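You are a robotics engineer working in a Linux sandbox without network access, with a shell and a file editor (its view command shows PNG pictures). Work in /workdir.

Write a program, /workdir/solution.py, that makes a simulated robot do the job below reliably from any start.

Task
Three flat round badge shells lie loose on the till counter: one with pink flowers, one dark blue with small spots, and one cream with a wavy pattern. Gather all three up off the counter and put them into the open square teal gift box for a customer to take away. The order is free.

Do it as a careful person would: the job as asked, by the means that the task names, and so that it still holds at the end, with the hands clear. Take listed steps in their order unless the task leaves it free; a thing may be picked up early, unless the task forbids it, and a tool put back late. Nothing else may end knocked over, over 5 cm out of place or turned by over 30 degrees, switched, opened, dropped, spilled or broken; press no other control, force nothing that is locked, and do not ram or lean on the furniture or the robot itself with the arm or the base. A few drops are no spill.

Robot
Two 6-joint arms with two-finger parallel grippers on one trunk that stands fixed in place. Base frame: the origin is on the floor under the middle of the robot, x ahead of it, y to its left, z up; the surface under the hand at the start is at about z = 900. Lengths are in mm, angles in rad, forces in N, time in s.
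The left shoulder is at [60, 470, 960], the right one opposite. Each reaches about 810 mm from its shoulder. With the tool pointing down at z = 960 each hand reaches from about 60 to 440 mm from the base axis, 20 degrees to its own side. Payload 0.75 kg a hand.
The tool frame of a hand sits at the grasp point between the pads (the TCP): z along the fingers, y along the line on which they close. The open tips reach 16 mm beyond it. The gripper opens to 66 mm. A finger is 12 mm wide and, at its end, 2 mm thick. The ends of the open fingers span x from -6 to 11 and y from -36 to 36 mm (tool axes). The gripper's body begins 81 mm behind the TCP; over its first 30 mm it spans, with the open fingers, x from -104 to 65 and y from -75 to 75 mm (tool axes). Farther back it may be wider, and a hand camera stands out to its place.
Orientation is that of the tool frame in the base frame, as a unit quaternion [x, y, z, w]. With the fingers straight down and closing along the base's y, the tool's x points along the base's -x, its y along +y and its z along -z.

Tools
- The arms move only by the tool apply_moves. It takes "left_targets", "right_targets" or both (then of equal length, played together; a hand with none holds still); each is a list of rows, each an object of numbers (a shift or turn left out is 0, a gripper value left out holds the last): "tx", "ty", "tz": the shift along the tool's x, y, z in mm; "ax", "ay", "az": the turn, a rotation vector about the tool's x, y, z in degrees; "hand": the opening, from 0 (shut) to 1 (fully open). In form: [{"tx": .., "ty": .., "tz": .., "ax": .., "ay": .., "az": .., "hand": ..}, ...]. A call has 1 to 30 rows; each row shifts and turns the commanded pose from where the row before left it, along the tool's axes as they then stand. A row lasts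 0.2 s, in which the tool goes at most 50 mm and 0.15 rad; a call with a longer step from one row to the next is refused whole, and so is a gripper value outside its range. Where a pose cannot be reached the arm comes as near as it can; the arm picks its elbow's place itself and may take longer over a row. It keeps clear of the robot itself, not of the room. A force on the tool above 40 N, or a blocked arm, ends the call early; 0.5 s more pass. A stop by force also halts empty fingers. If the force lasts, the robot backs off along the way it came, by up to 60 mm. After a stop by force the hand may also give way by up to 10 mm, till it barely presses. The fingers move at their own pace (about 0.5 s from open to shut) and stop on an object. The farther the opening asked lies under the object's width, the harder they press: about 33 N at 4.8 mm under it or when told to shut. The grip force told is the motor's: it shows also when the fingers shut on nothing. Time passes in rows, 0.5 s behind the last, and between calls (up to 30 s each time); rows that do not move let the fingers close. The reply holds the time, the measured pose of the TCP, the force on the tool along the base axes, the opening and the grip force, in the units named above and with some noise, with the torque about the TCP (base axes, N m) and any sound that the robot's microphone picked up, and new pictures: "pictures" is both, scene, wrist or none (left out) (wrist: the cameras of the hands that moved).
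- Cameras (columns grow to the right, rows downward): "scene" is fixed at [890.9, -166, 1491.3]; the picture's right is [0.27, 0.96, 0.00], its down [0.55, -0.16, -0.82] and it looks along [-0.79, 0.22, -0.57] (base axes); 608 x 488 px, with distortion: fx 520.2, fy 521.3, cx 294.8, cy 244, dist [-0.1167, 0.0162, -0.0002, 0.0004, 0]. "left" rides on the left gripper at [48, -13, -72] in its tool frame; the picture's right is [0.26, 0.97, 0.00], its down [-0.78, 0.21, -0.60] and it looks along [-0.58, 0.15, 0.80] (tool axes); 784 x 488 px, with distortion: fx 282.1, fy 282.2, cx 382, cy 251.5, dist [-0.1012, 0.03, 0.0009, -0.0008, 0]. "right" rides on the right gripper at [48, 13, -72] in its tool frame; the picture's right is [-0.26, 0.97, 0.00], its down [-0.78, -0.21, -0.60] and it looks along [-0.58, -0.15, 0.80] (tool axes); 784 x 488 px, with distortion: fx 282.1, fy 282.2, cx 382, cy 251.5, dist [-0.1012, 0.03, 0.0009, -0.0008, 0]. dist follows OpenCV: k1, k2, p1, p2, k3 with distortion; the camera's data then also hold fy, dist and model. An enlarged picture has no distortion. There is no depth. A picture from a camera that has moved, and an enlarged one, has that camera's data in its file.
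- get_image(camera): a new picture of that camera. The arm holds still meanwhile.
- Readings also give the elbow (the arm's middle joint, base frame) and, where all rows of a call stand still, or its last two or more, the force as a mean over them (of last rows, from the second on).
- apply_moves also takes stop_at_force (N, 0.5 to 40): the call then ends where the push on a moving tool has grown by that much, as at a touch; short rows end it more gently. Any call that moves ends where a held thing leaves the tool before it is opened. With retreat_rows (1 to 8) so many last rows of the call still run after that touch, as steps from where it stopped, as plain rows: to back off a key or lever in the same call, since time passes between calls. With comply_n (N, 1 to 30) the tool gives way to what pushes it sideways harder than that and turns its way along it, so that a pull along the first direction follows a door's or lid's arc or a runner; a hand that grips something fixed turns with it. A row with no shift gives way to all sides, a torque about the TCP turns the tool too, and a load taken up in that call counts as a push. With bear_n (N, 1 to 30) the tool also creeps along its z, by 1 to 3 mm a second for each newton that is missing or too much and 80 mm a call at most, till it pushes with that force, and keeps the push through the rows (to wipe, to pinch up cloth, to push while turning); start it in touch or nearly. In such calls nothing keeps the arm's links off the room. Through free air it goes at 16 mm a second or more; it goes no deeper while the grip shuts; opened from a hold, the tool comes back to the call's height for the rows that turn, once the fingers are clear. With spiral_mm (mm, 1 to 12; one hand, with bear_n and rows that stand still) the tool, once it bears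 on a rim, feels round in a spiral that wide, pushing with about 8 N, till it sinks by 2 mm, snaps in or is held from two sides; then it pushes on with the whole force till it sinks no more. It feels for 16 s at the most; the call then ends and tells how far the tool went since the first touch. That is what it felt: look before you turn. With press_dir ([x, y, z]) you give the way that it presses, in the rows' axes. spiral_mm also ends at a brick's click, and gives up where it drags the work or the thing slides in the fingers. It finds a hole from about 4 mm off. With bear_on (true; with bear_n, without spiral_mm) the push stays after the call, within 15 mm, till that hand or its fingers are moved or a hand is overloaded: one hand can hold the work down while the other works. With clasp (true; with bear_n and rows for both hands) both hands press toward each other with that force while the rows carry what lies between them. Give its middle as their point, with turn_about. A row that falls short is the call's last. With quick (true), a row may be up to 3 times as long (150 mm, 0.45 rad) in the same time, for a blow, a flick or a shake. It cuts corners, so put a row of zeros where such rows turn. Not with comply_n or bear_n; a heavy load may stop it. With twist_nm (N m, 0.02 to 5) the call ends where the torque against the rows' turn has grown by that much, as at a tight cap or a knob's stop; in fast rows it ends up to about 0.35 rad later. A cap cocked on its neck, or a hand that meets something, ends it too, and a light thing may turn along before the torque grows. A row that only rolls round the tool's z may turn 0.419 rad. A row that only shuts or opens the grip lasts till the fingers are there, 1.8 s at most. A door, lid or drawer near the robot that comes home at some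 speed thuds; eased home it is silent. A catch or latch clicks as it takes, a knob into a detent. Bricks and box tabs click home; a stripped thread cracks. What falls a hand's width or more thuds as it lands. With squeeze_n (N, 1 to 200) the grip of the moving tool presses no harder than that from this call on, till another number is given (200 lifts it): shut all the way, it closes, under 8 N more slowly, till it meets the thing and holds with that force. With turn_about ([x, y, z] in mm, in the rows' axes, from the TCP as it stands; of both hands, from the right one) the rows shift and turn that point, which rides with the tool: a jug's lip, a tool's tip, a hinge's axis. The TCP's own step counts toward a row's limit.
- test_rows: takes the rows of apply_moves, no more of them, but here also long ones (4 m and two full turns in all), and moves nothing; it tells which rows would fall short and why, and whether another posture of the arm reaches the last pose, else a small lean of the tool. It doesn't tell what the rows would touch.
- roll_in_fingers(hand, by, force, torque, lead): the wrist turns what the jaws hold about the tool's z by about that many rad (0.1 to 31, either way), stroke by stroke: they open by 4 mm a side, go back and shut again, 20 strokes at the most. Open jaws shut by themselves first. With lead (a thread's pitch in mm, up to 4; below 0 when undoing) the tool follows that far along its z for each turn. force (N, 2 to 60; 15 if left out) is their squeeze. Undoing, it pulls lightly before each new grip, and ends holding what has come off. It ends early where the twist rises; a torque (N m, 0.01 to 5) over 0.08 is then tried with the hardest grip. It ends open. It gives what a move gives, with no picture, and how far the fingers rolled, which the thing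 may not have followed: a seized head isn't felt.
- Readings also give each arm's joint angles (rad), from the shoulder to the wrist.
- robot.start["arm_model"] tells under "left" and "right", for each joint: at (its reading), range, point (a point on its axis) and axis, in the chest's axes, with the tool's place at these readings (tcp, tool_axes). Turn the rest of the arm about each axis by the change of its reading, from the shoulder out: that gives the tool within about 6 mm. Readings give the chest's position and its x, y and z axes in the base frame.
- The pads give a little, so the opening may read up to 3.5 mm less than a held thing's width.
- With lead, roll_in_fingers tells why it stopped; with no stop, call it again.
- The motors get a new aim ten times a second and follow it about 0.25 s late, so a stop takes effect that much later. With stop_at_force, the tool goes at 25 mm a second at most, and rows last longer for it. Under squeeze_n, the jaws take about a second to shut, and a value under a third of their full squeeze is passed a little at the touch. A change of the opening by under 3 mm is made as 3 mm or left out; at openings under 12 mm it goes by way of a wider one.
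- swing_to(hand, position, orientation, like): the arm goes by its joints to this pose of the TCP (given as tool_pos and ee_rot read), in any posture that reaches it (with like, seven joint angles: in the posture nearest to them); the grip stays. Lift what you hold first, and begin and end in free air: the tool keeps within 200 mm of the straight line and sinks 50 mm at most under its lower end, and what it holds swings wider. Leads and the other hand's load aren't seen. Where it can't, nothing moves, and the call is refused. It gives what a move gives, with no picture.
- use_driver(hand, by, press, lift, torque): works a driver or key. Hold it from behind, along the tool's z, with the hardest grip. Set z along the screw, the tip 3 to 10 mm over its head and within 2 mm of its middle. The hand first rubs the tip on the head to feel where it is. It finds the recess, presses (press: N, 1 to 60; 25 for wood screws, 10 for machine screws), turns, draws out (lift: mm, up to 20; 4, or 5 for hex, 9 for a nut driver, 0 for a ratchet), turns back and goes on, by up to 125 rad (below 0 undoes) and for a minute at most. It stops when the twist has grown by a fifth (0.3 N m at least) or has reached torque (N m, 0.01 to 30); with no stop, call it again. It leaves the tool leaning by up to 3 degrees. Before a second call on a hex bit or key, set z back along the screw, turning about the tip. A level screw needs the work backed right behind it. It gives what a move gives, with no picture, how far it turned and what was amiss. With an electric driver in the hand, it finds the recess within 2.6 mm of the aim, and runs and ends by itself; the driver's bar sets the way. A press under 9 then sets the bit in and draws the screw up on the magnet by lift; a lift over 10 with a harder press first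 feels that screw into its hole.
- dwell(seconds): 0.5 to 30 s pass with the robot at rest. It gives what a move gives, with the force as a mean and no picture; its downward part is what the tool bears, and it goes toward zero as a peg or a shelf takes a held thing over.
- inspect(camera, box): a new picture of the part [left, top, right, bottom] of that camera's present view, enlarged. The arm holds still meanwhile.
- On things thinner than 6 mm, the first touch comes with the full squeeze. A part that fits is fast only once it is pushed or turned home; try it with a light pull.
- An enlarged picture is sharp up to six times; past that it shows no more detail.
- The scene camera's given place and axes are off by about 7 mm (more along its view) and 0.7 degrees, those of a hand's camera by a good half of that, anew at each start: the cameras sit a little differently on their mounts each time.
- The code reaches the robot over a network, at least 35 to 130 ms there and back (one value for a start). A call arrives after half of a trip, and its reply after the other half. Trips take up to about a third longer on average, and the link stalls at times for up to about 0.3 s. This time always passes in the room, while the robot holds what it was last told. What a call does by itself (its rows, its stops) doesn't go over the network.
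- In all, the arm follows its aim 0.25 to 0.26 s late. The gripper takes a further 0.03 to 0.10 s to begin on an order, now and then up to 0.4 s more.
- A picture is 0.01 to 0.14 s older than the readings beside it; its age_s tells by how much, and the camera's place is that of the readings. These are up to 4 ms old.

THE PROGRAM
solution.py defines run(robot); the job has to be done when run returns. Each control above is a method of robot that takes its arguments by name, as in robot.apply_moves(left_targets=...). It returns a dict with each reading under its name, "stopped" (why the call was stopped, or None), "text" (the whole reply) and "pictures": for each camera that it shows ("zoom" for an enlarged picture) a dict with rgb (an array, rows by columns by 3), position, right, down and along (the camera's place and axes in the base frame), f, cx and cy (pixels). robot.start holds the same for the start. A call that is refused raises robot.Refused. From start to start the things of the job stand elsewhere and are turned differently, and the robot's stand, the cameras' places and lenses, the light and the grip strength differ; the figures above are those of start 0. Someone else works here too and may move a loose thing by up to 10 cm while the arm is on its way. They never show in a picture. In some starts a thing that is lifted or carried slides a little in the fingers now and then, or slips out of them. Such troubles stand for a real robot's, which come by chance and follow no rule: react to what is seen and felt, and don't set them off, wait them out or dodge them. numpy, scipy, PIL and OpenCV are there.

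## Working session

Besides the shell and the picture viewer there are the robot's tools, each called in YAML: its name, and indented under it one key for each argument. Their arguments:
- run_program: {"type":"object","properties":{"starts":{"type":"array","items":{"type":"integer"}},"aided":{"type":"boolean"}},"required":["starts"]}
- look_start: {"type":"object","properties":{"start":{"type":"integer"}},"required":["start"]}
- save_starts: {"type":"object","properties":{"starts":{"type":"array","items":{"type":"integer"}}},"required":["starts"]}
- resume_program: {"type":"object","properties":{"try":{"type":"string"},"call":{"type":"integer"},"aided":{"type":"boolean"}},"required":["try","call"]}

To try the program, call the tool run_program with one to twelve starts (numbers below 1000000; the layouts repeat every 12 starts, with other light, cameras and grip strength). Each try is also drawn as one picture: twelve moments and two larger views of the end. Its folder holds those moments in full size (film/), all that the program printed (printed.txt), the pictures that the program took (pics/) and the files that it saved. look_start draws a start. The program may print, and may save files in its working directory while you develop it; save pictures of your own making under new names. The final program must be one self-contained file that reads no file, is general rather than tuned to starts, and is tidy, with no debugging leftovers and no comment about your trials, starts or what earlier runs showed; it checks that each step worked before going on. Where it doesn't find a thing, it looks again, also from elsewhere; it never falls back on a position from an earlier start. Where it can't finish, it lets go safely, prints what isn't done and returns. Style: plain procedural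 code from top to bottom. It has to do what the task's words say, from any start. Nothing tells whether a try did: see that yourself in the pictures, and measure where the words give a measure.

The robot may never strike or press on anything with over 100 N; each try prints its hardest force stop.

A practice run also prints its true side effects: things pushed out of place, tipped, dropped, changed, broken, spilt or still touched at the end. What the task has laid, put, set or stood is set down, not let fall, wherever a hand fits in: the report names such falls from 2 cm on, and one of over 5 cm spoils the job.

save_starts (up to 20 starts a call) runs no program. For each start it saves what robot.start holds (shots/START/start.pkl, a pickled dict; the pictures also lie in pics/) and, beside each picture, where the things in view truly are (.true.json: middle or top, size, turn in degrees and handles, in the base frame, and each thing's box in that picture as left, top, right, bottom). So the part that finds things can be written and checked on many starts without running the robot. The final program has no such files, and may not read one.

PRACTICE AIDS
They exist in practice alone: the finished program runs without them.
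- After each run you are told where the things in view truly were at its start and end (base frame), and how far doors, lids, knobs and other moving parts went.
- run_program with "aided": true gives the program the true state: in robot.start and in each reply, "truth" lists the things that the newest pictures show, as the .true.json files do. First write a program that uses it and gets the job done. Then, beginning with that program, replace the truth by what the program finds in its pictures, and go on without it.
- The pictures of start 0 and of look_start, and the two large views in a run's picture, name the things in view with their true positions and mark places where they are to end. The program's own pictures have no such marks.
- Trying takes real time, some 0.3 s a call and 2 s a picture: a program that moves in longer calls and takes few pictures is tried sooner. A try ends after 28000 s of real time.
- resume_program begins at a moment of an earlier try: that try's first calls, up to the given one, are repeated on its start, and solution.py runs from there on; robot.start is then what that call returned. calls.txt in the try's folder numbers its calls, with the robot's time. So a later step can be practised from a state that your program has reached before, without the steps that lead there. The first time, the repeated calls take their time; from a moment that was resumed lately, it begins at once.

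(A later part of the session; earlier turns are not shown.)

```bash
cd /workdir && cat src/c_pics.py src/d_find.py
```

```text
# ---------------------------------------------------------------- pictures

def tones(rgb):
    """Brightness, red against green and green against blue, as logarithms."""
    log = np.log(rgb + 25.0)
    return np.stack([log.mean(-1), 1.5 * (log[..., 0] - log[..., 1]),
                     1.5 * (log[..., 1] - log[..., 2])], -1).astype(np.float32)


def make_view(picture):
    axes = np.column_stack([picture["right"], picture["down"], picture["along"]])
    rgb = np.asarray(picture["rgb"], np.float32)
    return dict(rgb=rgb, free=np.ones(rgb.shape[:2], np.float32),
                pos=np.array(picture["position"], float),
                axes=Rotation.from_matrix(axes).as_matrix(),
                focal=np.array([picture["f"], picture.get("fy", picture["f"])]),
                mid=np.array([picture["cx"], picture["cy"]]),
                dist=np.array(picture.get("dist", np.zeros(5)), float))


def project(view, points):
    p = (np.asarray(points, float) - view["pos"]) @ view["axes"]
    depth = np.maximum(p[..., 2], 1e-3)
    x, y = p[..., 0] / depth, p[..., 1] / depth
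    r2 = np.minimum(x * x + y * y, 4.0)
    k1, k2, p1, p2, k3 = view["dist"]
    gain = 1 + r2 * (k1 + r2 * (k2 + r2 * k3))
    uv = np.stack([x * gain + 2 * p1 * x * y + p2 * (r2 + 2 * x * x),
                   y * gain + p1 * (r2 + 2 * y * y) + 2 * p2 * x * y], -1)
    return np.clip(uv * view["focal"] + view["mid"], -5e3, 5e3)


def sample(image, uv):
    """The image's values at these pixels, and zero outside of it."""
    flat = uv.reshape(-1, uv.shape[-2], 2).astype(np.float32)
    return cv2.remap(image, flat, None, cv2.INTER_LINEAR).reshape(uv.shape[:-1] + image.shape[2:])


def cover(view, parts, border):
    """Mark what these convex parts hide, and the picture's own edge, as not free."""
    free = np.zeros_like(view["free"])
    free[2:-2, 2:-2] = view["free"][2:-2, 2:-2]
    for part in parts:
        ahead = part[(part - view["pos"]) @ view["axes"][:, 2] > 12]
        if len(ahead) > 3:
            hull = cv2.convexHull(np.int32(project(view, ahead)))
            cv2.fillConvexPoly(free, hull, 0)
            cv2.polylines(free, [hull], True, 0, 2 * border)
    return dict(view, free=free)


def top_view(view, height, corners, step):
    """The level plane at this height as seen from above: tones, what is free, the points."""
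    x, y = np.meshgrid(np.arange(corners[0][0], corners[1][0], step),
                       np.arange(corners[0][1], corners[1][1], step), indexing="ij")
    points = np.dstack([x, y, np.full(x.shape, height)])
    uv = project(view, points)
    return tones(sample(view["rgb"], uv)), sample(view["free"], uv) > 0.99, points


def edge_field(tone, free):
    """For each pixel, the direction across its edge as a doubled angle; weak edges fade."""
    du, dv = np.gradient(cv2.GaussianBlur(tone, (0, 0), 1.0), axis=(1, 0))
    uu, uv, vv = [(a * b).sum(-1) * free for a, b in ((du, du), (du, dv), (dv, dv))]
    return (np.dstack([uu - vv, 2 * uv]) / (uu + vv + 0.025 ** 2)[..., None]).astype(np.float32)


def line_pieces(a, b, count):
    """Very short pieces (pairs of points) spread along the line from a to b."""
    shares = ((np.arange(count) + 0.5) / count)[:, None, None] + [[-0.002], [0.002]]
    return np.asarray(a, float) + shares * (np.asarray(b, float) - a)


def ring_pieces(centre, radius, slope=(0.0, 0.0), count=90):
    """Pieces round the edge of a badge."""
    normal = unit(np.array([slope[0], slope[1], 1.0]))
    first = unit(np.cross(normal, [0, 1, 0]))
    angles = (np.arange(count) * 2 * np.pi / count)[:, None, None] + [[-0.003], [0.003]]
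    return centre + radius * (np.cos(angles) * first + np.sin(angles) * np.cross(normal, first))


def block_pieces(blocks, spacing):
    """Pieces along all the edges of these blocks."""
    pieces = []
    for block, axis, i, j in itertools.product(np.array(blocks, float), range(3), (0, 1), (0, 1)):
        ends = block.copy()
        ends[:, axis - 1], ends[:, axis - 2] = block[i, axis - 1], block[j, axis - 2]
        pieces.append(line_pieces(*ends, max(1, round(np.ptp(ends[:, axis]) / spacing))))
    return np.vstack(pieces)


def piece_pixels(view, pieces):
    """Where the pieces show in the picture, and the direction across each."""
    uv = project(view, pieces)
    along = unit(uv[..., 1, :] - uv[..., 0, :])
    return uv.mean(-2), np.stack([along[..., 1], -along[..., 0]], -1)


def find_edges(view, uv, across, width):
    """The clearest edge within this many pixels across each piece, and whether there is one."""
    steps = np.arange(-width - 1.5, width + 1.6, 0.5)
    line = uv[:, None] + steps[:, None] * across[:, None]
    along = (across[:, ::-1] * [-1, 1])[:, None]
    profile = tones(np.mean([sample(view["rgb"], line + k * along) for k in (-1, 0, 1)], 0))
    slope = 2 * np.linalg.norm(
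        ndimage.gaussian_filter1d(profile, 1.6, axis=1, order=1, mode="nearest"), axis=2)
    slope *= sample(view["free"], line) > 0.99
    before, here, after = slope[:, :-2], slope[:, 1:-1], slope[:, 2:]
    peak = (here >= before) & (here >= after) & (before > 0) & (after > 0) & (here > 0.02)
    best = np.argmax(peak * np.sqrt(here) * (1 - 0.5 * (steps[1:-1] / (width + 1.5)) ** 2), axis=1)
    row = np.arange(len(uv))
    a, b, c = before[row, best], here[row, best], after[row, best]
    offset = steps[best + 1] + 0.25 * (a - c) / np.minimum(a - 2 * b + c, -1e-9) * peak[row, best]
    return uv + offset[:, None] * across, peak[row, best]


def fit_outline(views, outline, spread, widths, shown=True):
    """Fit an outline to the edges in these views, searching narrower in each round.

    outline(x) gives the pieces, for all views alike or for each; x is expected within spread
    of zero. Gives x and, by view and piece, which lie on an edge and which are in sight.
    """
    spread = np.asarray(spread, float)
    x = np.zeros(len(spread))

    def pieces(x):
        each = outline(x)
        return zip(views, np.broadcast_to(each, (len(views),) + each.shape[-3:]))

    for width in widths:
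        uv, across = map(np.array, zip(*[piece_pixels(*pair) for pair in pieces(x)]))
        hits, found = map(np.array, zip(*map(find_edges, views, uv, across, [width] * len(views))))
        found &= shown

        def gaps(x):
            now = np.array([project(view, each.mean(-2)) for view, each in pieces(x)])
            return ((now - hits) * across).sum(-1)

        def costs(x):
            misses = gaps(x)[found] / max(0.5, width / 6)
            return np.r_[np.sign(misses) * np.sqrt(np.log1p(misses ** 2)), x / spread]

        x = least_squares(costs, x, x_scale=spread, max_nfev=12).x
    in_sight = np.array([sample(view["free"], each) > 0.99 for view, each in zip(views, uv)]) & shown
    return x, found & in_sight & (abs(gaps(x)) < 1.5), in_sight


def share(part, whole):
    return part.sum() / max(whole.sum(), 1)


# ---------------------------------------------------------------- finding things

def counter_tone(view):
    """The tones of the bare wood, which is the commonest warm colour on the counter."""
    tone, free, _ = top_view(view, COUNTER, [[250, -250], [600, 300]], 5.0)
    warm = tone[free & (tone[..., 1] > -0.1) & (tone[..., 2] > 0.17)]
    return np.median(warm, axis=0) if len(warm) > 50 else np.array([5.3, 0.24, 0.35])


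def paint_map(view, paint):
    """How well each pixel fits a colour, from 0 to 1."""
    tone = tones(cv2.GaussianBlur(view["rgb"], (0, 0), 1.0))
    red, yellow, wood = tone[..., 1], tone[..., 2], counter_tone(view)
    fit = {"teal": np.minimum(-0.3 - red, 0.2 - abs(yellow)),
           "kraft": np.minimum(red, yellow - wood[2] - 0.1),
           "grey": np.minimum(red + 0.25, wood[2] - 0.12 - yellow)}[paint]
    return np.clip(0.5 + 6 * fit, 0, 1).astype(np.float32)


def match_shape(view, name, places, paint, edges):
    """How well the thing's colour and edges fit the picture at each of these places."""
    blocks = SHAPES[name]["blocks"]
    pieces = block_pieces(blocks, 55)
    inner = np.vstack([0.9 * block_pieces([block], 80)[:, 0] + 0.1 * np.mean(block, axis=0)
                       for block in blocks])
    scores = np.zeros(len(places))
    for angle in np.unique(places[:, 2]):
        these = places[:, 2] == angle
        shifts = (places[these] * [1, 1, 0])[:, None]
        uv, across = piece_pixels(view, to_world([0, 0, angle], pieces) + shifts[:, None])
        field = sample(edges, uv)
        agree = (field[..., 0] * (across[..., 0] ** 2 - across[..., 1] ** 2)
                 + field[..., 1] * 2 * across[..., 0] * across[..., 1])
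        colour = sample(paint, project(view, to_world([0, 0, angle], inner) + shifts))
        scores[these] = colour.mean(1) + 0.8 * agree.mean(1)
    return scores


def outline_of(name, place):
    if name in KINDS:
        return ring_pieces(place, RADII[name])
    return to_world(place, SHAPE_PIECES[name])


def shape_pieces(name):
    """Pieces along a tall thing's edges; the box's include the corners of its inside."""
    if name != "box":
        return block_pieces(SHAPES[name]["blocks"], 16)
    inside = block_pieces([[(-82, -82, BOX_FLOOR), (82, 82, BOX_HEIGHT)]], 10)
    return np.vstack([block_pieces(SHAPES[name]["blocks"], 6), inside[inside[:, 0, 2] < BOX_HEIGHT - 8]])


SHAPE_PIECES = {name: shape_pieces(name) for name in SHAPES}


def support(name, on_edge, in_sight):
    """The share of an outline in sight that lies on edges; for the box, of its worse pair of sides."""
    if name != "box":
        return share(on_edge, in_sight)
    runs = abs(SHAPE_PIECES[name][:, 1] - SHAPE_PIECES[name][:, 0]).argmax(1)
    return min((on_edge[:, runs == axis].sum() + 3) / (in_sight[:, runs == axis].sum() + 3)
               for axis in (0, 1))


def refit_thing(views, name, known):
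    """How well the views bear out a tall thing near where it is believed to be, and its place."""
    points = outline_of(name, known[name])[:, 0]
    shown = np.array([~hidden(known, view["pos"], points) for view in views])
    x, on_edge, in_sight = fit_outline(views, lambda x: outline_of(name, known[name] + x),
                                       [4, 4, 0.03], (6, 4, 3), shown)
    note("refit", name, known[name] + x, support(name, on_edge, in_sight), on_edge.sum(), in_sight.mean(1))
    return support(name, on_edge, in_sight) * (on_edge.sum() > 15), known[name] + x


def find_thing(views, name, known):
    """Search the counter for the box, bag or printer: how well it shows, and its place."""
    maps = []
    for view in views:
        paint = paint_map(view, SHAPES[name]["paint"])
        maps.append((view, (paint - 0.5 * ndimage.uniform_filter(paint, 201) - 0.1) * view["free"],
                     edge_field(tones(view["rgb"]), view["free"])))
    places = np.array(list(itertools.product(
        np.arange(*AREA[:, 0], 24.0), np.arange(*AREA[:, 1], 24.0),
        np.arange(0, SHAPES[name]["symmetry"] - 0.01, np.pi / 12))))
    around = np.array(list(itertools.product((-1, 0, 1), repeat=3))) * [1, 1, 1 / 96]
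    for step in (12, 6, 3, 3, 1.5):
        scores = sum(match_shape(view, name, places, paint,
                                 cv2.GaussianBlur(edges, (0, 0), step / 2) * (1 + step / 3) ** 0.5)
                     for view, paint, edges in maps)
        ranked, groups = np.column_stack([places, scores])[np.argsort(-scores)], []
        while len(groups) < 8 and len(ranked):
            near = np.linalg.norm((ranked - ranked[0])[:, :3] * [1, 1, 120], axis=1) < 50
            groups, ranked = groups + [ranked[near][:20]], ranked[~near]
        places = np.unique((np.vstack(groups)[:, None, :3] + step * around).reshape(-1, 3).round(4), axis=0)
    note("thing", name, np.array([group[0] for group in groups]).round(2).tolist())
    return max((refit_thing(views, name, {**known, name: group[0, :3]}) for group in groups
                if group[0, 3] > 0.7 * groups[0][0, 3]), key=lambda fit: fit[0], default=(0, None))


def ring_score(edges, radius):
    """How much of a circle of this many pixels runs round each pixel."""
    size = int(radius + 5)
    v, u = np.mgrid[-size:size + 1, -size:size + 1]
    ring = np.exp(-0.5 * ((np.hypot(u, v) - radius) / 0.8) ** 2)
    angle = 2 * np.arctan2(v, u)
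    return sum(cv2.filter2D(edges[..., k], -1, ring * wave(angle) / ring.sum(),
                            borderType=cv2.BORDER_CONSTANT) for k, wave in enumerate((np.cos, np.sin)))


def find_discs(view, known, height, corners, radius):
    """The middles of the level circles of about this size and height, the clearest first."""
    step = 1.5
    tone, free, points = top_view(view, height, corners, step)
    edges = edge_field(tone, free & ~hidden(known, view["pos"], points))
    score = np.max([ring_score(edges, k * radius / step) for k in (0.94, 1.0, 1.06, 1.12)], 0)
    peaks = (score == ndimage.maximum_filter(score, 21)) & (score > 0.33)
    discs = []
    for middle in points[peaks][np.argsort(-score[peaks])][:10]:
        moves = np.array([[1, 0, 0], [0, 1, 0], middle - view["pos"]])
        pixels_per_mm = view["focal"][0] / np.linalg.norm(moves[2])
        x, on_edge, in_sight = fit_outline(
            [view], lambda x: ring_pieces(middle + x[:3] @ moves, radius, x[3:]),
            [3, 3, 0.06, 0.06, 0.06], (3 + 2 * pixels_per_mm, 3, 2),
            ~hidden(known, view["pos"], ring_pieces(middle, radius)[:, 0]))
        if share(on_edge, in_sight) > 0.7 and in_sight.mean() > 0.4:
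            discs.append(middle + [x[0], x[1], 0])
    return discs


def badge_kind(view, known, middle, wood):
    """Which badge this disc is by its print or its bare metal back, or None."""
    tone, free, points = top_view(view, middle[2], middle[:2] + np.array([[-30], [30]]), 1.0)
    radius = np.linalg.norm(points - middle, axis=-1)
    shown = free & ~hidden(known, view["pos"], points)
    face = shown & (radius < 0.85 * SHELL_RADIUS)
    if face.sum() < 700:
        return None
    ground = np.median(tone[face], axis=0)
    marks = tone[face] - ground
    bright, red, yellow = ground - wood
    light, dark = np.mean(marks[:, 0] > 0.25), np.mean(marks[:, 0] < -0.45)
    pink = np.mean(marks[:, 1] - 0.5 * marks[:, 2] > 0.22)
    fine = cv2.GaussianBlur(tone, (0, 0), 1) - cv2.GaussianBlur(tone, (0, 0), 4.5)
    detail = np.percentile(np.linalg.norm(fine[face & (radius < 20)], axis=1), 80) if face[30, 30] else 1
    core = np.mean(abs(tone[face & (radius < 9)][:, 0] - ground[0]) > 0.3) if face[30, 30] else 0
    note("disc", view["name"], middle, bright, red, yellow, light, dark, pink, np.round(detail, 3) * 1000, core)
    if core > 0.6:
        return None
    if detail < 0.04:
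        return "face-down" if bright > -0.5 and -0.6 < red < -0.12 and -0.6 < yellow < -0.17 else None
    if bright > -0.15 and red < -0.03 and light < 0.05 and dark < 0.16:
        return "flowered" if pink > 0.06 else "cream"
    if bright < 0 and yellow < -0.45 and red > -0.7 and 0.04 < light < 0.2 and dark < 0.05:
        return "dark blue"
    return None


def find_badges(view, known):
    """The kind and middle of each badge that shows in this view, the clearest first."""
    wood, found = counter_tone(view), []
    for radius in (FACE_RADIUS, SHELL_RADIUS):
        for middle in find_discs(view, known, COUNTER + FACE_HEIGHT, BADGE_AREA, radius):
            kind = badge_kind(view, known, middle, wood)
            if kind and RADII[kind] == radius:
                found.append((kind, middle))
    return found


def finger_pieces(opening):
    """Pieces along the outline of the two fingertips as their camera sees it, in tool axes."""
    corners = np.array([[11.45, 12.3, -9], [6.45, 1.55, 16], [6.45, 0, 16], [-3.5, 0, 16],
                        [-11.85, 2.2, -9]]) + [0, opening / 2, 0]
    one = np.vstack([line_pieces(corners[0], corners[1], 20),
                     line_pieces(corners[2], corners[3], 12)[2:-2],
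                     line_pieces(corners[3], corners[4], 20)])
    return np.vstack([one, one * [1, -1, 1]])


def measure_mount(view, pos, rot, opening):
    """How far a hand's camera sits from its given place (tool axes), and how sure that is."""
    view = dict(view, pos=(view["pos"] - pos) @ rot, axes=rot.T @ view["axes"])
    pieces = finger_pieces(opening)
    shifts = np.mgrid[-14:15, -12:13, -14:15:2].reshape(3, -1).T
    uv, across = piece_pixels(view, pieces - shifts[:, None, None])
    light = tones(cv2.GaussianBlur(view["rgb"], (0, 0), 1.5))[..., 0]
    steps = abs(sample(light, uv + 2.5 * across) - sample(light, uv - 2.5 * across))
    shift = shifts[np.argmax(np.minimum(steps, 0.4).mean(1))]
    x, on_edge, _ = fit_outline([view], lambda x: pieces - shift - x, [2, 2, 2], (4, 2, 2))
    return shift + x, on_edge.mean()
```

```bash
cd /workdir && cat src/e_look.py src/f_plan.py
```

```text
# ---------------------------------------------------------------- lining up the cameras

def read_pose(cell, arm):
    reply = cell["reply"]
    return (np.array(reply[arm["name"] + "_tool_pos"], float),
            Rotation.from_quat(reply[arm["name"] + "_ee_rot"]).as_matrix())


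def true_pose(cell, arm):
    """The tool's pose as read, with the error that its camera has shown."""
    pos, rot = read_pose(cell, arm)
    return pos + arm["error"][:3], spin(arm["error"][3:]) @ rot


def opening_of(cell, arm):
    return cell["reply"][arm["name"] + "_opening"]


def moved_view(view, error):
    """The view shifted by error[:3] and turned about its pivot by error[3:]."""
    twist, pivot = spin(error[3:]), view["pivot"] + error[:3]
    return dict(view, pivot=pivot, pos=pivot + twist @ (view["pos"] - view["pivot"]),
                axes=twist @ view["axes"])


def correct(cell, view, error):
    """Take over a newly found error of this view's camera, for the view and from now on."""
    old = cell[view["name"]]["error"]
    cell[view["name"]]["error"] = np.r_[
        old[:3] + error[:3], spin_between(np.eye(3), spin(error[3:]) @ spin(old[3:]))]
    view.update(moved_view(view, error))


def camera_view(cell, camera):
    """The camera's picture in the last reply, placed as well as is known, the robot masked."""
    view = make_view(cell["reply"]["pictures"][camera])
    view.update(name=camera, pivot=view["pos"])
    if camera in HANDS:
        arm = cell[camera]
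        pos, rot = read_pose(cell, arm)
        if arm["mount_fit"] < 0.93 and opening_of(cell, arm) > FULL_OPENING - 1:
            mount, fit = measure_mount(view, pos, rot, opening_of(cell, arm))
            if fit > arm["mount_fit"]:
                arm.update(mount=mount, mount_fit=fit)
        view.update(pos=view["pos"] + rot @ arm["mount"], pivot=pos)
    parts = []
    for hand in HANDS:
        pos, rot = true_pose(cell, cell[hand])
        parts += arm_parts(hand, pos, rot, opening_of(cell, cell[hand]))
        parts += [LOAD @ rot.T + pos] if cell[hand]["holds"] else []
    return cover(moved_view(view, cell[camera]["error"]), parts, 3)


def on_level(view, uv, height):
    """The point at this height that shows at this pixel."""
    lens = np.array([[view["focal"][0], 0, view["mid"][0]],
                     [0, view["focal"][1], view["mid"][1]], [0, 0, 1]])
    ray = view["axes"] @ np.r_[cv2.undistortPoints(uv[None, None], lens, view["dist"])[0, 0], 1]
    return view["pos"] + ray * (height - view["pos"][2]) / ray[2]


def merge_badges(cell, views):
    """The badges in all these views, each view being brought onto those before it."""
    places, badges = cell["places"], []
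    for view in views:
        shared, fresh = [], []
        for kind, middle in find_badges(view, places):
            near = [old for other, old in badges if other == kind and np.linalg.norm(old - middle) < 75]
            if not near:
                fresh.append((kind, project(view, middle)))
            elif kind in PRINTS and not in_box(places, middle):
                shared.append((near[0], project(view, middle)))

        def costs(error):
            misses = [project(moved_view(view, error), old) - uv for old, uv in shared]
            return np.r_[np.ravel(misses) / 1.5, error / FAR_OFF]

        correct(cell, view, least_squares(costs, np.zeros(6), x_scale=FAR_OFF).x)
        badges += [(kind, on_level(view, uv, COUNTER + FACE_HEIGHT)) for kind, uv in fresh]
    return badges


def align(cell, views, camera_slacks, widths, adopt=True):
    """Move the views and the things until the outlines lie on the pictures' edges.

    Gives for each thing how well its outline is borne out. With adopt, the moves are kept if
    the box is where it was.
    """
    places = cell["places"]
    names = [name for name in ("box", "printer") + KINDS if name in places]
    slacks = [[4, 4, 0.03] if name in SHAPES else [4, 4, 0.005] for name in names]
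    outlines = [outline_of(name, places[name]) for name in names]
    owners = np.repeat(names, [len(pieces) for pieces in outlines])
    shown = np.array([~hidden(places, view["pos"], np.vstack(outlines)[:, 0]) for view in views])

    def split(x):
        return x[:6 * len(views)].reshape(-1, 6), x[6 * len(views):].reshape(-1, 3)

    def outline(x):
        errors, moves = split(x)
        pieces = np.vstack([outline_of(name, places[name] + move) for name, move in zip(names, moves)])
        return np.array([(pieces - view["pivot"] - error[:3]) @ spin(error[3:]) + view["pivot"]
                         for view, error in zip(views, errors)])

    x, on_edge, in_sight = fit_outline(views, outline, np.concatenate(camera_slacks + slacks),
                                       widths, shown)
    fits = {name: support(name, on_edge[:, owners == name], in_sight[:, owners == name])
            for name in names}
    errors, moves = split(x)
    if adopt and fits["box"] > BOX_FIT:
        for view, error in zip(views, errors):
            correct(cell, view, error)
        places.update({name: places[name] + move for name, move in zip(names, moves)})
    note("align", views[-1]["name"], (errors[-1] * [1, 1, 1, 57.3, 57.3, 57.3]).round(1), (on_edge.sum(1) / (in_sight.sum(1) + 1e-9)).round(2), "|", *["%s %.2f %s %s;" % (n[:4], fits[n], in_sight[:, owners == n].sum(1), (m * [1, 1, 57.3 if n in SHAPES else 1]).round(1)) for n, m in zip(names, moves)])
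    return fits


def update_thing(cell, views, name, least):
    """Check a tall thing's place, and look for it anew where that fails; False if it doesn't show."""
    places = cell["places"]
    fit, place = refit_thing(views, name, places) if name in places else (0, None)
    if fit < 0.6:
        found = find_thing(views, name, {other: places[other] for other in places if other != name})
        fit, place = found if found[0] > fit + 0.1 else (fit, place)
    if fit < least:
        return False
    if name in places:
        symmetry = SHAPES[name]["symmetry"]
        place[2] -= symmetry * np.round((place[2] - places[name][2]) / symmetry)
    places[name] = place
    return True


def sort_badges(cell, badges):
    """Note which of the badges that were seen lie loose, and which are new in the box."""
    places, boxed = cell["places"], cell["boxed"]
    for kind, middle in sorted(badges, key=lambda badge: (badge[0] not in PRINTS, in_box(places, badge[1]))):
        local = to_local(places["box"], middle)
        if kind in PRINTS and not in_box(places, middle):
            boxed[:] = [each for each in boxed if each[0] != kind]
            places.setdefault(kind, middle)
        elif len(boxed) + len(loose(places)) >= len(PRINTS):
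            continue
        elif not in_box(places, middle):
            places.setdefault(kind, middle)
        elif all(np.linalg.norm(local[:2] - old[:2]) > 15 and (other != kind or kind not in PRINTS)
                 for other, old in boxed) and kind not in places:
            boxed.append((kind, local + BOX_FLOOR * UP))


def update_places(cell, views):
    """Find the badges and the tall things in these views; False if the box doesn't show."""
    places = cell["places"]
    for kind in KINDS:
        places.pop(kind, None)
    badges = merge_badges(cell, views)
    update_thing(cell, views, "printer", 0.25)
    if not update_thing(cell, views, "box", 0.2):
        return False
    sort_badges(cell, badges)
    fits = align(cell, views, [FAR_OFF / 3] * len(views), (14, 9, 6, 4, 2))

    # The pictures only tie the cameras to each other; the arms tie them to the base frame.
    drift = np.mean([cell[hand]["error"][:2] for hand in HANDS], axis=0)
    for view in views:
        correct(cell, view, np.r_[-drift, 0, 0, 0, 0])
    for place in places.values():
        place[:2] -= drift
    if fits.get("printer", 0) < 0.6:
        update_thing(cell, views, "printer", 0.6)
    update_thing(cell, views, "bag", 0.6)
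    return fits["box"] > 0.55


# ---------------------------------------------------------------- planning

def other_arm(cell, arm):
    return cell[HANDS[1 - HANDS.index(arm["name"])]]


def pose_to_read(arm, aim):
    """The tool's pose as it is read when the fingertips truly are at an aim."""
    pos, rot = tool_pose(aim)
    return pos - arm["error"][:3], spin(-arm["error"][3:]) @ rot


def joints_for(arm, aim):
    return solve_joints(arm["name"], *pose_to_read(arm, aim))


def span_of(arm, aim):
    return np.linalg.norm(wrist_reach(arm["name"], *pose_to_read(arm, aim)))


def can_reach(arm, aim):
    if span_of(arm, aim) > LONGEST_SPAN:
        return False
    joints = joints_for(arm, aim)
    return np.all((JOINT_LIMITS[0] + 0.03 < joints) & (joints < JOINT_LIMITS[1] - 0.03))


def outward(arm, point):
    """The heading from the arm's shoulder to a point."""
    x, y = point[:2] - SHOULDERS[arm["name"]][:2]
    return np.arctan2(y, x)


def raised(arm, aim, rise):
    """The aim backed off and, higher up, drawn in as far as the reach asks; or else pressed down."""
    if rise <= 0:
        return aim + [0, 0, rise, 0, 0]
    aim = backed(aim, rise)
    while rise > 30 and span_of(arm, aim) > LONGEST_SPAN - 1:
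        aim[:3] -= 2 * unit(wrist_reach(arm["name"], *pose_to_read(arm, aim)) * [1, 1, 0.1])
    return aim


def line(start, end, size=22.0):
    """Aims in even steps from behind the start up to the end."""
    count = int(max(np.linalg.norm(end[:3] - start[:3]) / size,
                    np.linalg.norm(end[3:] - start[3:]) / size * 200)) + 1
    return list(np.linspace(start, end, count + 1)[1:])


def low_aim(point, heading, lean):
    """The aim at which the fingertips just touch the surface, their lowest part at this point."""
    return np.r_[point + turn("z", heading) @ [7 * lean * abs(lean), 0, 5 * abs(np.sin(lean))], heading, lean]


def grip_aim(badge, heading, lean):
    return low_aim([badge[0], badge[1], COUNTER], heading, lean)


def room_at(places, arm, aim, load=None):
    """How near the arm, with what it holds (points in tool axes), comes to the tall things."""
    pos, rot = tool_pose(aim)
    parts = arm_parts(arm["name"], pos, rot) + ([] if load is None else [load @ rot.T + pos])
    return distances(places, np.vstack(parts)).min()


def boxed_points(cell):
    return [to_world(cell["places"]["box"], local) for _, local in cell["boxed"]]


def posture_cost(arm, aim):
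    """What a posture costs before any obstacle is looked at."""
    if not can_reach(arm, aim):
        return np.inf
    span = max(span_of(arm, aim), span_of(arm, backed(aim, HOVER)) - 10)
    return (12 * abs(aim[4]) + 60 * max(0, aim[4] - EASY_LEAN) + 3 * joints_for(arm, aim)[5] ** 2
            + max(0, span - EASY_SPAN) / 3)


def room_cost(cell, arm, aim, load):
    """What it costs to come down on this aim near the tall things and the other badges."""
    places, room = cell["places"], np.inf
    for rise in np.linspace(0, HOVER, 5):
        step = raised(arm, aim, rise)
        room = min(room, room_at(places, arm, step, load))
        if room < 1.5 or not can_reach(arm, step):
            return np.inf
    pos, rot = tool_pose(aim)
    tips = np.array([[x, y, TIP[2]] for x in (-4, 7) for y in (-36, 36)]) @ rot.T + pos
    gap = min([np.linalg.norm(tips[:, :2] - badge[:2], axis=1).min() - SHELL_RADIUS
               for badge in [places[kind] for kind in loose(places)] + boxed_points(cell)
               if np.linalg.norm(badge[:2] - aim[:2]) > 6 and badge[2] > aim[2]], default=np.inf)
    return (max(0, 18 - room) ** 2 / 10 + 2 * max(0, 9 - room) ** 2
            + np.clip(10 - gap, 0, 16) ** 2 / 5)


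def cheapest(cell, arm, choices, load=None):
    """The cheapest of these (cost, aim) pairs, with posture and room counted in."""
    choices = [(cost + posture_cost(arm, aim), aim) for cost, aim in choices]
    best = (np.inf, None)
    for cost, aim in sorted(choices, key=lambda choice: choice[0]):
        if cost >= best[0]:
            break
        cost += room_cost(cell, arm, aim, load)
        if cost < best[0]:
            best = (cost, aim)
    return best


def plan_grip(cell, arm, point):
    """The best way to take a badge at this point; ways that have failed cost more."""
    choices = []
    for swing, lean in itertools.product(np.radians(np.arange(-165, 166, 7.5)),
                                         np.radians(np.arange(-10, 46, 5))):
        aim = grip_aim(point, outward(arm, point) + swing, lean)
        tried = sum(np.linalg.norm(old[:2] - aim[:2]) < 12 and abs(old[3] - aim[3]) < 0.3
                    for old in arm["failed"])
        choices.append((8 * tried, aim))
    return cheapest(cell, arm, choices)


def level_load(lean):
    """The rim of a badge that was gripped at this lean, in tool axes."""
    rim = ring_pieces(SHELL_HEIGHT / 2 * UP, SHELL_RADIUS + 1, count=24)[:, 0]
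    return rim @ tool_pose(np.array([0, 0, 0, 0, lean]))[1] + TIP


def laying_choices(point, heading, grip_lean):
    """Costs and aims for laying a badge on this point; one that hangs askew touches sooner."""
    return [(60 * (lean - grip_lean) ** 2,
             low_aim(point + 0.6 * SHELL_RADIUS * abs(lean - grip_lean) * UP, heading, lean))
            for lean in np.radians(np.arange(-5, 36, 5))]


def overlaps(cell, point):
    """By how much a badge at this point would overlap each of those in the box."""
    return np.array([max(0, 2 * SHELL_RADIUS - np.linalg.norm(point[:2] - badge[:2]))
                     for badge in boxed_points(cell)])


def surface_at(cell, point):
    """The point on the counter, the box's floor or other badges where a badge would lie."""
    tops = [badge[2] - FACE_HEIGHT + SHELL_HEIGHT
            for badge, overlap in zip(boxed_points(cell), overlaps(cell, point)) if overlap]
    return np.r_[point[:2], max(tops, default=COUNTER + BOX_FLOOR * in_box(cell["places"], point))]


def plan_box_spot(cell, arm, grip_lean):
    """The best way to lay a held badge in the box: beside the others, or else across them."""
    choices = []
    for quarter, ahead in itertools.product(range(4), (-33, -24, -12, 0, 12, 24, 36)):
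        side = cell["places"]["box"] + [0, 0, quarter * np.pi / 2]
        point = surface_at(cell, to_world(side, [ahead, 0, 0]))
        heading = side[2] - 2 * np.pi * np.round((side[2] - outward(arm, point)) / (2 * np.pi))
        crowding = (36 - abs(ahead)) / 8 + sum(3 + each ** 2 / 300 for each in overlaps(cell, point) if each)
        choices += [(cost + crowding, aim) for cost, aim in laying_choices(point, heading, grip_lean)]
    return cheapest(cell, arm, choices, level_load(grip_lean))


def bare_spots(views, places):
    """Points (x, y, z, room) with a badge's room of bare wood round them in these views."""
    votes = 0
    for view in views:
        tone, free, points = top_view(view, COUNTER, BADGE_AREA, 3.0)
        off = abs(cv2.GaussianBlur(tone, (0, 0), 0.7) - counter_tone(view))
        wood = (off[..., 0] < 0.4) & (off[..., 1] < 0.17) & (off[..., 2] < 0.2)
        votes = votes + (free & ~hidden(places, view["pos"], points)) * np.where(wood, 1, -1)
    spots = np.dstack([points, 3.0 * ndimage.distance_transform_edt(np.pad(votes > 0, 1))[1:-1, 1:-1]])
    return spots[::7, ::7][spots[::7, ::7, 3] > 45]


def plan_handover(cell, arm, grip_lean):
    """The best way to lay a held badge on the counter where the other hand can take it."""
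    points, rooms = cell["spots"][:, :3], cell["spots"][:, 3]
    far = np.maximum(*[np.linalg.norm(points - SHOULDERS[hand], axis=1) for hand in HANDS])
    cramped = np.maximum(0, 90 - distances(cell["places"], points + 40 * UP)) + np.maximum(0, 70 - rooms)
    best = (np.inf, None)
    for point in points[np.argsort(far + cramped)][:6]:
        choices = [choice for swing in np.radians(np.arange(-90, 91, 15))
                   for choice in laying_choices(point, outward(arm, point) + swing, grip_lean)]
        cost, aim = cheapest(cell, arm, choices, level_load(grip_lean))
        if cost < best[0]:
            cost += plan_grip(cell, other_arm(cell, arm), point)[0]
        if cost < best[0]:
            best = (cost, aim)
    return best


def choose_job(cell):
    """The easiest next job as (kind, arm, grip, to_box), or None if no badge can be gripped."""
    places, best = cell["places"], (np.inf, None)
    nearer = cell[min(HANDS, key=lambda hand: np.linalg.norm(places["box"][:2] - SHOULDERS[hand][:2]))]
    for arm, kind in itertools.product((nearer, other_arm(cell, nearer)), loose(places)):
        cost, grip = plan_grip(cell, arm, places[kind])
        note("grip", kind, arm["name"], cost, grip is not None and grip * [1, 1, 1, 57.3, 57.3])
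        if cost >= best[0]:
            continue
        direct = cost + plan_box_spot(cell, arm, grip[4])[0]
        note("   box", direct)
        if direct < best[0]:
            best = (direct, (kind, arm, grip, True))
        if arm is not nearer and cost + HANDOVER_COST < best[0]:
            relayed = (cost + HANDOVER_COST + plan_handover(cell, arm, grip[4])[0]
                       + plan_box_spot(cell, nearer, np.radians(15))[0])
            note("   handover", relayed)
            if relayed < best[0]:
                best = (relayed, (kind, arm, grip, False))
    return best[1]


def plan_route(places, arm, end, load):
    """A low, short way from the arm's aim to another that keeps well clear of the tall things."""
    start, routes = arm["aim"], []
    for height in (0, 1025, 1045, 1070, 1110, 1160):
        a, b = [raised(arm, aim, max(0, height - aim[2])) for aim in (start, end)]
        midway = (a + b) / 2
        inward = midway - 50 * np.r_[unit(midway[:2] - SHOULDERS[arm["name"]][:2]), 0, 0, 0]
        for via in (midway, inward, np.r_[midway[:3], a[3:]], np.r_[midway[:3], b[3:]]):
            routes.append([start, a, via, b, end])
    best = (np.inf, None)
    for corners in routes + [[start, LOOKOUTS[0][arm["name"]], end]]:
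        route = [aim for a, b in zip(corners, corners[1:]) if np.any(a != b) for aim in line(a, b)] or [end]
        cost = len(route) / 3 + max(aim[2] for aim in route) / 20
        if cost < best[0]:
            rooms = [room_at(places, arm, aim, load) if can_reach(arm, aim) else -10 for aim in route]
            cost += np.sum(np.maximum(0, 30 - np.array(rooms)) ** 3) / 1000
        if cost < best[0]:
            best = (cost, route)
    note("route", len(best[1]), "top", max(aim[2] for aim in best[1]), "room", min(room_at(places, arm, aim, load) for aim in best[1]), all(can_reach(arm, aim) for aim in best[1]))
    return best[1]
```

```bash
cd /workdir && cat src/g_move.py src/h_job.py
```

```text
# ---------------------------------------------------------------- moving

def rows_between(a, b):
    """Rows that take the tool straight from pose a to pose b."""
    shift, twist = b[0] - a[0], a[1].T @ spin_between(a[1], b[1])
    count = int(max(np.linalg.norm(shift) / 35, np.linalg.norm(twist) / 0.12)) + 1
    steps = [np.r_[shift @ a[1] @ spin(twist * k / count), np.degrees(twist)] / count
             for k in range(count)]
    return [dict(zip(("tx", "ty", "tz", "ax", "ay", "az"), step.tolist())) for step in steps]


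def read_joints(cell, arm):
    return solve_joints(arm["name"], *read_pose(cell, arm))


def true_aim(cell, arm):
    """Where the fingertips are now, as an aim."""
    pos, rot = true_pose(cell, arm)
    heading = np.arctan2(-rot[0, 1], rot[1, 1])
    heading += 2 * np.pi * np.round((arm["aim"][3] - heading) / (2 * np.pi))
    return np.r_[pos + rot @ TIP, heading, np.arctan2(-rot[2, 0], -rot[2, 2])]


def settle(cell, arm):
    """Command the pose that the arm is in, so that the rows start from a known command."""
    name, robot, reply = arm["name"], cell["robot"], cell["reply"]
    arm.update(command=read_pose(cell, arm), aim=true_aim(cell, arm))
    try:
        cell["reply"] = robot.swing_to(hand=name, position=list(reply[name + "_tool_pos"]),
                                       orientation=list(reply[name + "_ee_rot"]),
                                       like=list(reply[name + "_joint angles"]))
    except robot.Refused:
        print("The", name, "arm's command is only roughly known.")


def play(cell, arm, rows, **options):
    """Run rows for one hand; False if the robot stopped on the way."""
    for first in range(0, len(rows), 30):
        targets = {arm["name"] + "_targets": rows[first:first + 30]}
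        cell["reply"] = cell["robot"].apply_moves(**targets, **(options if first + 30 >= len(rows) else {}))
        if cell["reply"]["stopped"]:
            note("STOPPED", cell["reply"]["stopped"])
            arm.update(command=read_pose(cell, arm), aim=true_aim(cell, arm))
            return False
    return True


def lag_of(cell, arm):
    """How far each joint rests from its command."""
    return read_joints(cell, arm) - solve_joints(arm["name"], *arm["command"])


def turn_joints(cell, arm, goals, aim, **options):
    """Reach an aim by way of these joint angles, leading each by what friction holds back."""
    joints, rows = read_joints(cell, arm), []
    for goal in goals:
        down = goal < joints
        moves = (down == arm["down"]) | (abs(goal - joints) > 0.002)
        arm["down"], joints = np.where(moves, down, arm["down"]), np.where(moves, goal, joints)
        sent = np.clip(joints - np.where(arm["down"], arm["lag"][1], arm["lag"][0]), *JOINT_LIMITS)
        pose = link_frames(arm["name"], sent)[2]
        rows += rows_between(arm["command"], pose)
        arm["command"] = pose
    arm["aim"] = aim
    if not play(cell, arm, rows + [{}], **options):
        return False
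    note("  at", arm["name"], (aim * [1, 1, 1, 57.3, 57.3]).round(), "off", ((true_aim(cell, arm) - aim) * [1, 1, 1, 57.3, 57.3]).round(1), "lag", (lag_of(cell, arm) * 1e3).round(), arm["down"] * 1, "F", np.round(cell["reply"][arm["name"] + "_force"]), "t", cell["reply"]["time"])
    if abs(lag_of(cell, arm)).max() > 0.12:
        note("SETTLE")
        settle(cell, arm)
        return False
    return True


def follow(cell, arm, aims, **options):
    """Take the fingertips through these aims; False if they didn't get there."""
    return turn_joints(cell, arm, [joints_for(arm, aim) for aim in aims], aims[-1], **options)


def step_to(cell, arm, aim, touching):
    """Make a short, exact move in which no joint turns back, and take pictures after it."""
    count = len(line(arm["aim"], aim, 12))
    goals = np.linspace(read_joints(cell, arm), joints_for(arm, aim), count + 1)[1:]
    if not turn_joints(cell, arm, goals, aim, pictures="both"):
        return False
    if not touching:
        sides = (arm["down"].astype(int), np.arange(6))
        arm["lag"][sides] += 0.8 * np.clip(lag_of(cell, arm) - arm["lag"][sides], -0.02, 0.02)
    return True


def travel(cell, arm, aim, **options):
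    """Go to an aim in free air, round the tall things."""
    route = plan_route(cell["places"], arm, aim, LOAD if arm["holds"] else None)
    return follow(cell, arm, route, **options)


def back_off(cell, arm, **options):
    """Draw the hand back along its fingers until it is above the box's rim."""
    rise = max(0, COUNTER + HOVER - arm["aim"][2])
    if rise < 10 and not options:
        return True
    return follow(cell, arm, [raised(arm, arm["aim"], rise * k / 8) for k in range(1, 9)], **options)


def withdraw(cell, arm, aim):
    """Take the hand up and away to a high aim, trying again after a stop."""
    for _ in range(3):
        if np.array_equal(arm["aim"], aim) or back_off(cell, arm) and travel(cell, arm, aim):
            return True
    return False


def set_fingers(cell, arm, opening):
    return play(cell, arm, [{"hand": opening}, {}])


# ---------------------------------------------------------------- the job

def look_from(cell, arm, aim, camera):
    """Take the hand to a high aim, and give the view of this camera from there."""
    withdraw(cell, arm, aim)
    play(cell, arm, [{}], pictures="scene" if camera == "scene" else "wrist")
    keep(cell, None)
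    return camera_view(cell, camera)


def survey(cell, lookout):
    """Look over the counter with all three cameras in turn; False if the box doesn't show."""
    lower, higher = sorted((cell[hand] for hand in HANDS), key=lambda arm: arm["aim"][2])
    withdraw(cell, lower, REST[lower["name"]])
    views = [look_from(cell, higher, REST[higher["name"]], "scene")]
    views += [look_from(cell, cell[hand], lookout[hand], hand) for hand in HANDS]
    box_seen = update_places(cell, views)
    cell["spots"] = bare_spots(views, cell["places"])
    note("SURVEY", box_seen, len(cell["spots"]), {k: v.round(2).tolist() for k, v in cell["places"].items()}, [(k, v.round().tolist()) for k, v in cell["boxed"]])
    return box_seen


def working_views(cell, arm):
    keep(cell, None)
    return [camera_view(cell, "scene"), camera_view(cell, arm["name"])]


def disc_near(cell, view, kind, point, leeway):
    """The middle of the badge that shows within this distance of a point, or None."""
    discs = find_discs(view, cell["places"], point[2], point[:2] + np.array([[-70], [70]]), RADII[kind])
    note("discs", point, [(d - point).round(1).tolist() for d in discs])
    return next((disc for disc in discs if np.linalg.norm(disc - point) < leeway), None)


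def sight_badge(cell, arm, kind, leeway, widths):
    """Line the hand up with a badge and what is round it; False if they aren't where they were."""
    places, views = cell["places"], working_views(cell, arm)
    disc = disc_near(cell, views[1], kind, places[kind], leeway)
    if disc is None:
        note("NO DISC")
        return False
    correct(cell, views[1], np.r_[places[kind] - disc, 0, 0, 0])
    fits = align(cell, views, [FAR_OFF / 50, FAR_OFF / 2], widths)
    return fits[kind] > 0.6 and fits["box"] > BOX_FIT


def miss_of(cell, arm, aim):
    """How far the fingertips are ahead of an aim, to its side and above it."""
    return (true_aim(cell, arm) - aim)[:3] @ turn("z", aim[3])


def come_down(cell, arm, kind, grip):
    """Set the open fingers down round a badge, looking after every step; False if that fails."""
    places, heights = cell["places"], [50, 26, 13, -3]
    for _ in range(9):
        height = heights.pop(0)
        grip = grip_aim(places[kind], *grip[3:])
        if room_at(places, arm, grip) < 0:
            note("NO ROOM")
            return False
        if not (step_to(cell, arm, raised(arm, grip, height), height < 0)
                and sight_badge(cell, arm, kind, 12, (7, 4, 2))):
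            return False
        ahead, aside, above = miss_of(cell, arm, backed(grip_aim(places[kind], *grip[3:]), max(height, 0)))
        note("MISS", height, np.array([ahead, aside, above]), "roll", np.degrees(true_pose(cell, arm)[1][2, 1]), "room", room_at(places, arm, grip))
        if height == 13 and (abs(aside) > 2 or abs(ahead) > 5):
            heights.insert(0, 13)
        elif height < 0 and (abs(aside) > 4.5 or abs(ahead) > 8 or height == -9 and above > 3.5):
            heights = [13, -3]
        elif -9 < height < 0 and above > 1.5:
            heights = [height - 3]
        if not heights:
            return True
    return False


def still_holds(cell, arm):
    """Whether a badge is between the fingers; if not, they are opened."""
    if abs(opening_of(cell, arm) - GRIPPED) > 12 or cell["reply"][arm["name"] + "_grip_force"] < 3:
        note("NOT HELD", opening_of(cell, arm), cell["reply"][arm["name"] + "_grip_force"])
        let_go(cell, arm)
    return arm["holds"] is not None


def let_go(cell, arm):
    set_fingers(cell, arm, 1.0)
    arm["holds"] = None


def pick_up(cell, arm, kind, grip):
    """Grip a badge by its rim and lift it; False if it isn't in the hand after that."""
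    if not (travel(cell, arm, raised(arm, grip, HOVER), pictures="both")
            and sight_badge(cell, arm, kind, 20, (12, 7, 4, 2)) and come_down(cell, arm, kind, grip)):
        return False
    set_fingers(cell, arm, 0.0)
    note("GRIP", opening_of(cell, arm))
    arm["holds"] = kind
    del cell["places"][kind]
    if still_holds(cell, arm):
        back_off(cell, arm)
    return still_holds(cell, arm)


def lower_onto(cell, arm, spot, to_box):
    """Bring the held badge down on a spot, looking before every step; False if that fails.

    Below the box's rim the pictures show too little to steer by, and only check the box's place.
    """
    places, box = cell["places"], cell["places"]["box"]
    if not travel(cell, arm, raised(arm, spot, HOVER + 20), pictures="both"):
        return False
    for height in (92, 60, 25, -2):
        views = working_views(cell, arm)
        if align(cell, views, [FAR_OFF / 50, FAR_OFF / 3], (12, 7, 4, 2), adopt=height >= 60)["box"] <= BOX_FIT:
            note("BOX GONE")
            update_thing(cell, views, "box", BOX_FIT)
            return False
        if to_box:
            spot = np.r_[to_world(places["box"], to_local(box, spot[:3])),
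                         spot[3] + places["box"][2] - box[2], spot[4]]
            box = places["box"]
        note("LOWER", miss_of(cell, arm, spot), opening_of(cell, arm), "room", room_at(places, arm, true_aim(cell, arm)))
        if not step_to(cell, arm, raised(arm, spot, height), height < 0):
            return False
    note("DOWN", miss_of(cell, arm, spot), to_local(places["box"], spot[:3]))
    return miss_of(cell, arm, spot)[2] < 15


def release(cell, arm):
    """Let go of the badge and look where it lies; False if it doesn't show there."""
    places, kind = cell["places"], arm["holds"]
    laid = surface_at(cell, true_aim(cell, arm)[:3]) + FACE_HEIGHT * UP
    let_go(cell, arm)
    disc = None
    if back_off(cell, arm, pictures="wrist"):
        keep(cell, None)
        disc = disc_near(cell, camera_view(cell, arm["name"]), kind, laid, 25)
    note("LAID", laid, disc)
    if in_box(places, laid):
        cell["boxed"].append((kind, to_local(places["box"], laid if disc is None else disc)))
    elif disc is not None:
        places[kind] = disc
    return disc is not None


def put_back(cell, arm, grip):
    """Lay the held badge down where it was taken from, by touch alone."""
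    withdraw(cell, arm, raised(arm, grip, HOVER))
    low = backed(arm["aim"], COUNTER - 3 - arm["aim"][2])
    follow(cell, arm, line(arm["aim"], low, 10), stop_at_force=25)
    let_go(cell, arm)


def set_down(cell, arm, grip, to_box):
    """Lay the held badge in the box, or where the other hand can take it; False if that fails."""
    for _ in range(4):
        spot = plan_box_spot(cell, arm, grip[4])[1] if to_box else None
        if spot is None:
            to_box, spot = False, plan_handover(cell, arm, grip[4])[1]
        if spot is None:
            break
        note("SPOT", to_box, spot * [1, 1, 1, 57.3, 57.3])
        landed = lower_onto(cell, arm, spot, to_box)
        if not still_holds(cell, arm):
            return False
        if landed:
            return release(cell, arm)
        back_off(cell, arm)
    put_back(cell, arm, grip)
    return False


def all_boxed(cell):
    return len(cell["boxed"]) >= len(PRINTS) and not loose(cell["places"])


def gather(cell):
    """Work until a look shows all badges in the box; False if looking again brings nothing more."""
    places, sure, fruitless = cell["places"], False, 0
    for _ in range(40):
        if not sure:
            box_seen = survey(cell, LOOKOUTS[fruitless % len(LOOKOUTS)])
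            if box_seen and all_boxed(cell):
                return True
            sure = box_seen and (SHAPES.keys() <= places.keys() or fruitless >= len(LOOKOUTS))
        job = choose_job(cell) if sure else None
        if job is None:
            sure, fruitless = False, fruitless + 1
            if fruitless == 2 * len(LOOKOUTS):
                break
            continue
        kind, arm, grip, to_box = job
        note("JOB", kind, arm["name"], grip * [1, 1, 1, 57.3, 57.3], to_box)
        idle = other_arm(cell, arm)
        done = (withdraw(cell, idle, REST[idle["name"]]) and pick_up(cell, arm, kind, grip)
                and set_down(cell, arm, grip, to_box))
        if not done:
            arm["failed"].append(grip)
        sure, fruitless = done and bool(loose(places)), 0
    return False


def run(robot):
    cell = dict(robot=robot, reply=robot.start, places={}, boxed=[],
                scene=dict(name="scene", error=np.zeros(6)))
    for hand in HANDS:
        cell[hand] = dict(name=hand, error=np.zeros(6), mount=np.zeros(3), mount_fit=0.0, holds=None,
                          aim=np.zeros(5), lag=JOINT_LAG.copy(), down=np.zeros(6, bool), failed=[])
        settle(cell, cell[hand])
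    if gather(cell):
        print("All three badge shells lie in the gift box.")
        return
    for hand in HANDS:
        withdraw(cell, cell[hand], REST[hand])
    print("Not done: only", len(cell["boxed"]), "of the three badge shells are known to lie in the gift box.",
          "Seen outside of it:", ", ".join(loose(cell["places"])) or "none")
```

```bash
cd /workdir && cat ev.sh show.py ed.py; ls runs | tail -20; ls runs/013_start104 | head -80
```

```text
#!/bin/sh
for d in "$@"; do echo "== $d"; grep -E '^(JOB|SURVEY|NO |NOT|STOP|BOX|SPOT|SETTLE|LAID .*None)' $d/notes.txt | sed -E "s/^SURVEY (\w+) ([0-9]+) .*/S(\1,\2)/; s/\.[0-9]*//g; s/ +/ /g; s/\[ /[/; s/^LAID.*/NOTSEEN/; s/SPOT /to /; s/^STOPPED.{0,30}/STOP /; s/^JOB/\n  JOB/" | tr '\n' ';' | sed 's/;;/\n/g' | cut -c1-400; echo; done
from dev import *
import sys, sol
from sol import *
sol.note=lambda *a:0
def draw(cell,v):
    P=cell['places']; im=np.uint8(v['rgb']*(.65+.35*v['free'][...,None])).copy()
    for n in P:
        p=outline_of(n,P[n])[:,0]
        for u in project(v,p[~hidden(P,v['pos'],p)]): cv2.circle(im,np.int32(u*16),20,(255,0,255),-1,cv2.LINE_AA,4)
    return im
if __name__=='__main__':
    ims=[]
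    for k in sys.argv[2:]:
        cell=pickle.load(open(f'runs/{sys.argv[1]}/kept{int(k):02d}.pkl','rb'))
        for c in cell['reply']['pictures']:
            im=draw(cell,camera_view(cell,c)); cv2.putText(im,k,(5,25),0,.9,(255,255,0),2); ims.append(im)
    sheet(ims,2 if len(ims)<5 else 3)
def sub(f,pairs):
    s=open(f).read()
    for a,b in pairs:
        assert s.count(a)==1,(f,a,s.count(a))
        s=s.replace(a,b)
    open(f,'w').write(s)
def between(f,a,b,new):
    s=open(f).read(); i=s.index(a); j=s.index(b,i) if b else len(s)
    open(f,'w').write(s[:i]+new+s[j:])
009_start34
009_start35
010_start25
011_start18
011_start25
011_start34
012_start23
012_start27
013_start100
013_start101
013_start102
013_start103
013_start104
013_start105
013_start106
013_start107
013_start108
013_start109
013_start110
013_start111
calls.txt
film
film.png
kept01.pkl
kept02.pkl
kept03.pkl
kept04.pkl
kept05.pkl
kept06.pkl
kept07.pkl
kept08.pkl
kept09.pkl
kept10.pkl
kept11.pkl
kept12.pkl
kept13.pkl
kept14.pkl
kept15.pkl
kept16.pkl
kept17.pkl
kept18.pkl
kept19.pkl
kept20.pkl
kept21.pkl
kept22.pkl
kept23.pkl
kept24.pkl
kept25.pkl
kept26.pkl
kept27.pkl
kept28.pkl
kept29.pkl
kept30.pkl
kept31.pkl
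kept32.pkl
kept33.pkl
kept34.pkl
kept35.pkl
kept36.pkl
kept37.pkl
kept38.pkl
kept39.pkl
kept40.pkl
kept41.pkl
kept42.pkl
kept43.pkl
kept44.pkl
kept45.pkl
kept46.pkl
notes.txt
pics
printed.txt
solution.py
```

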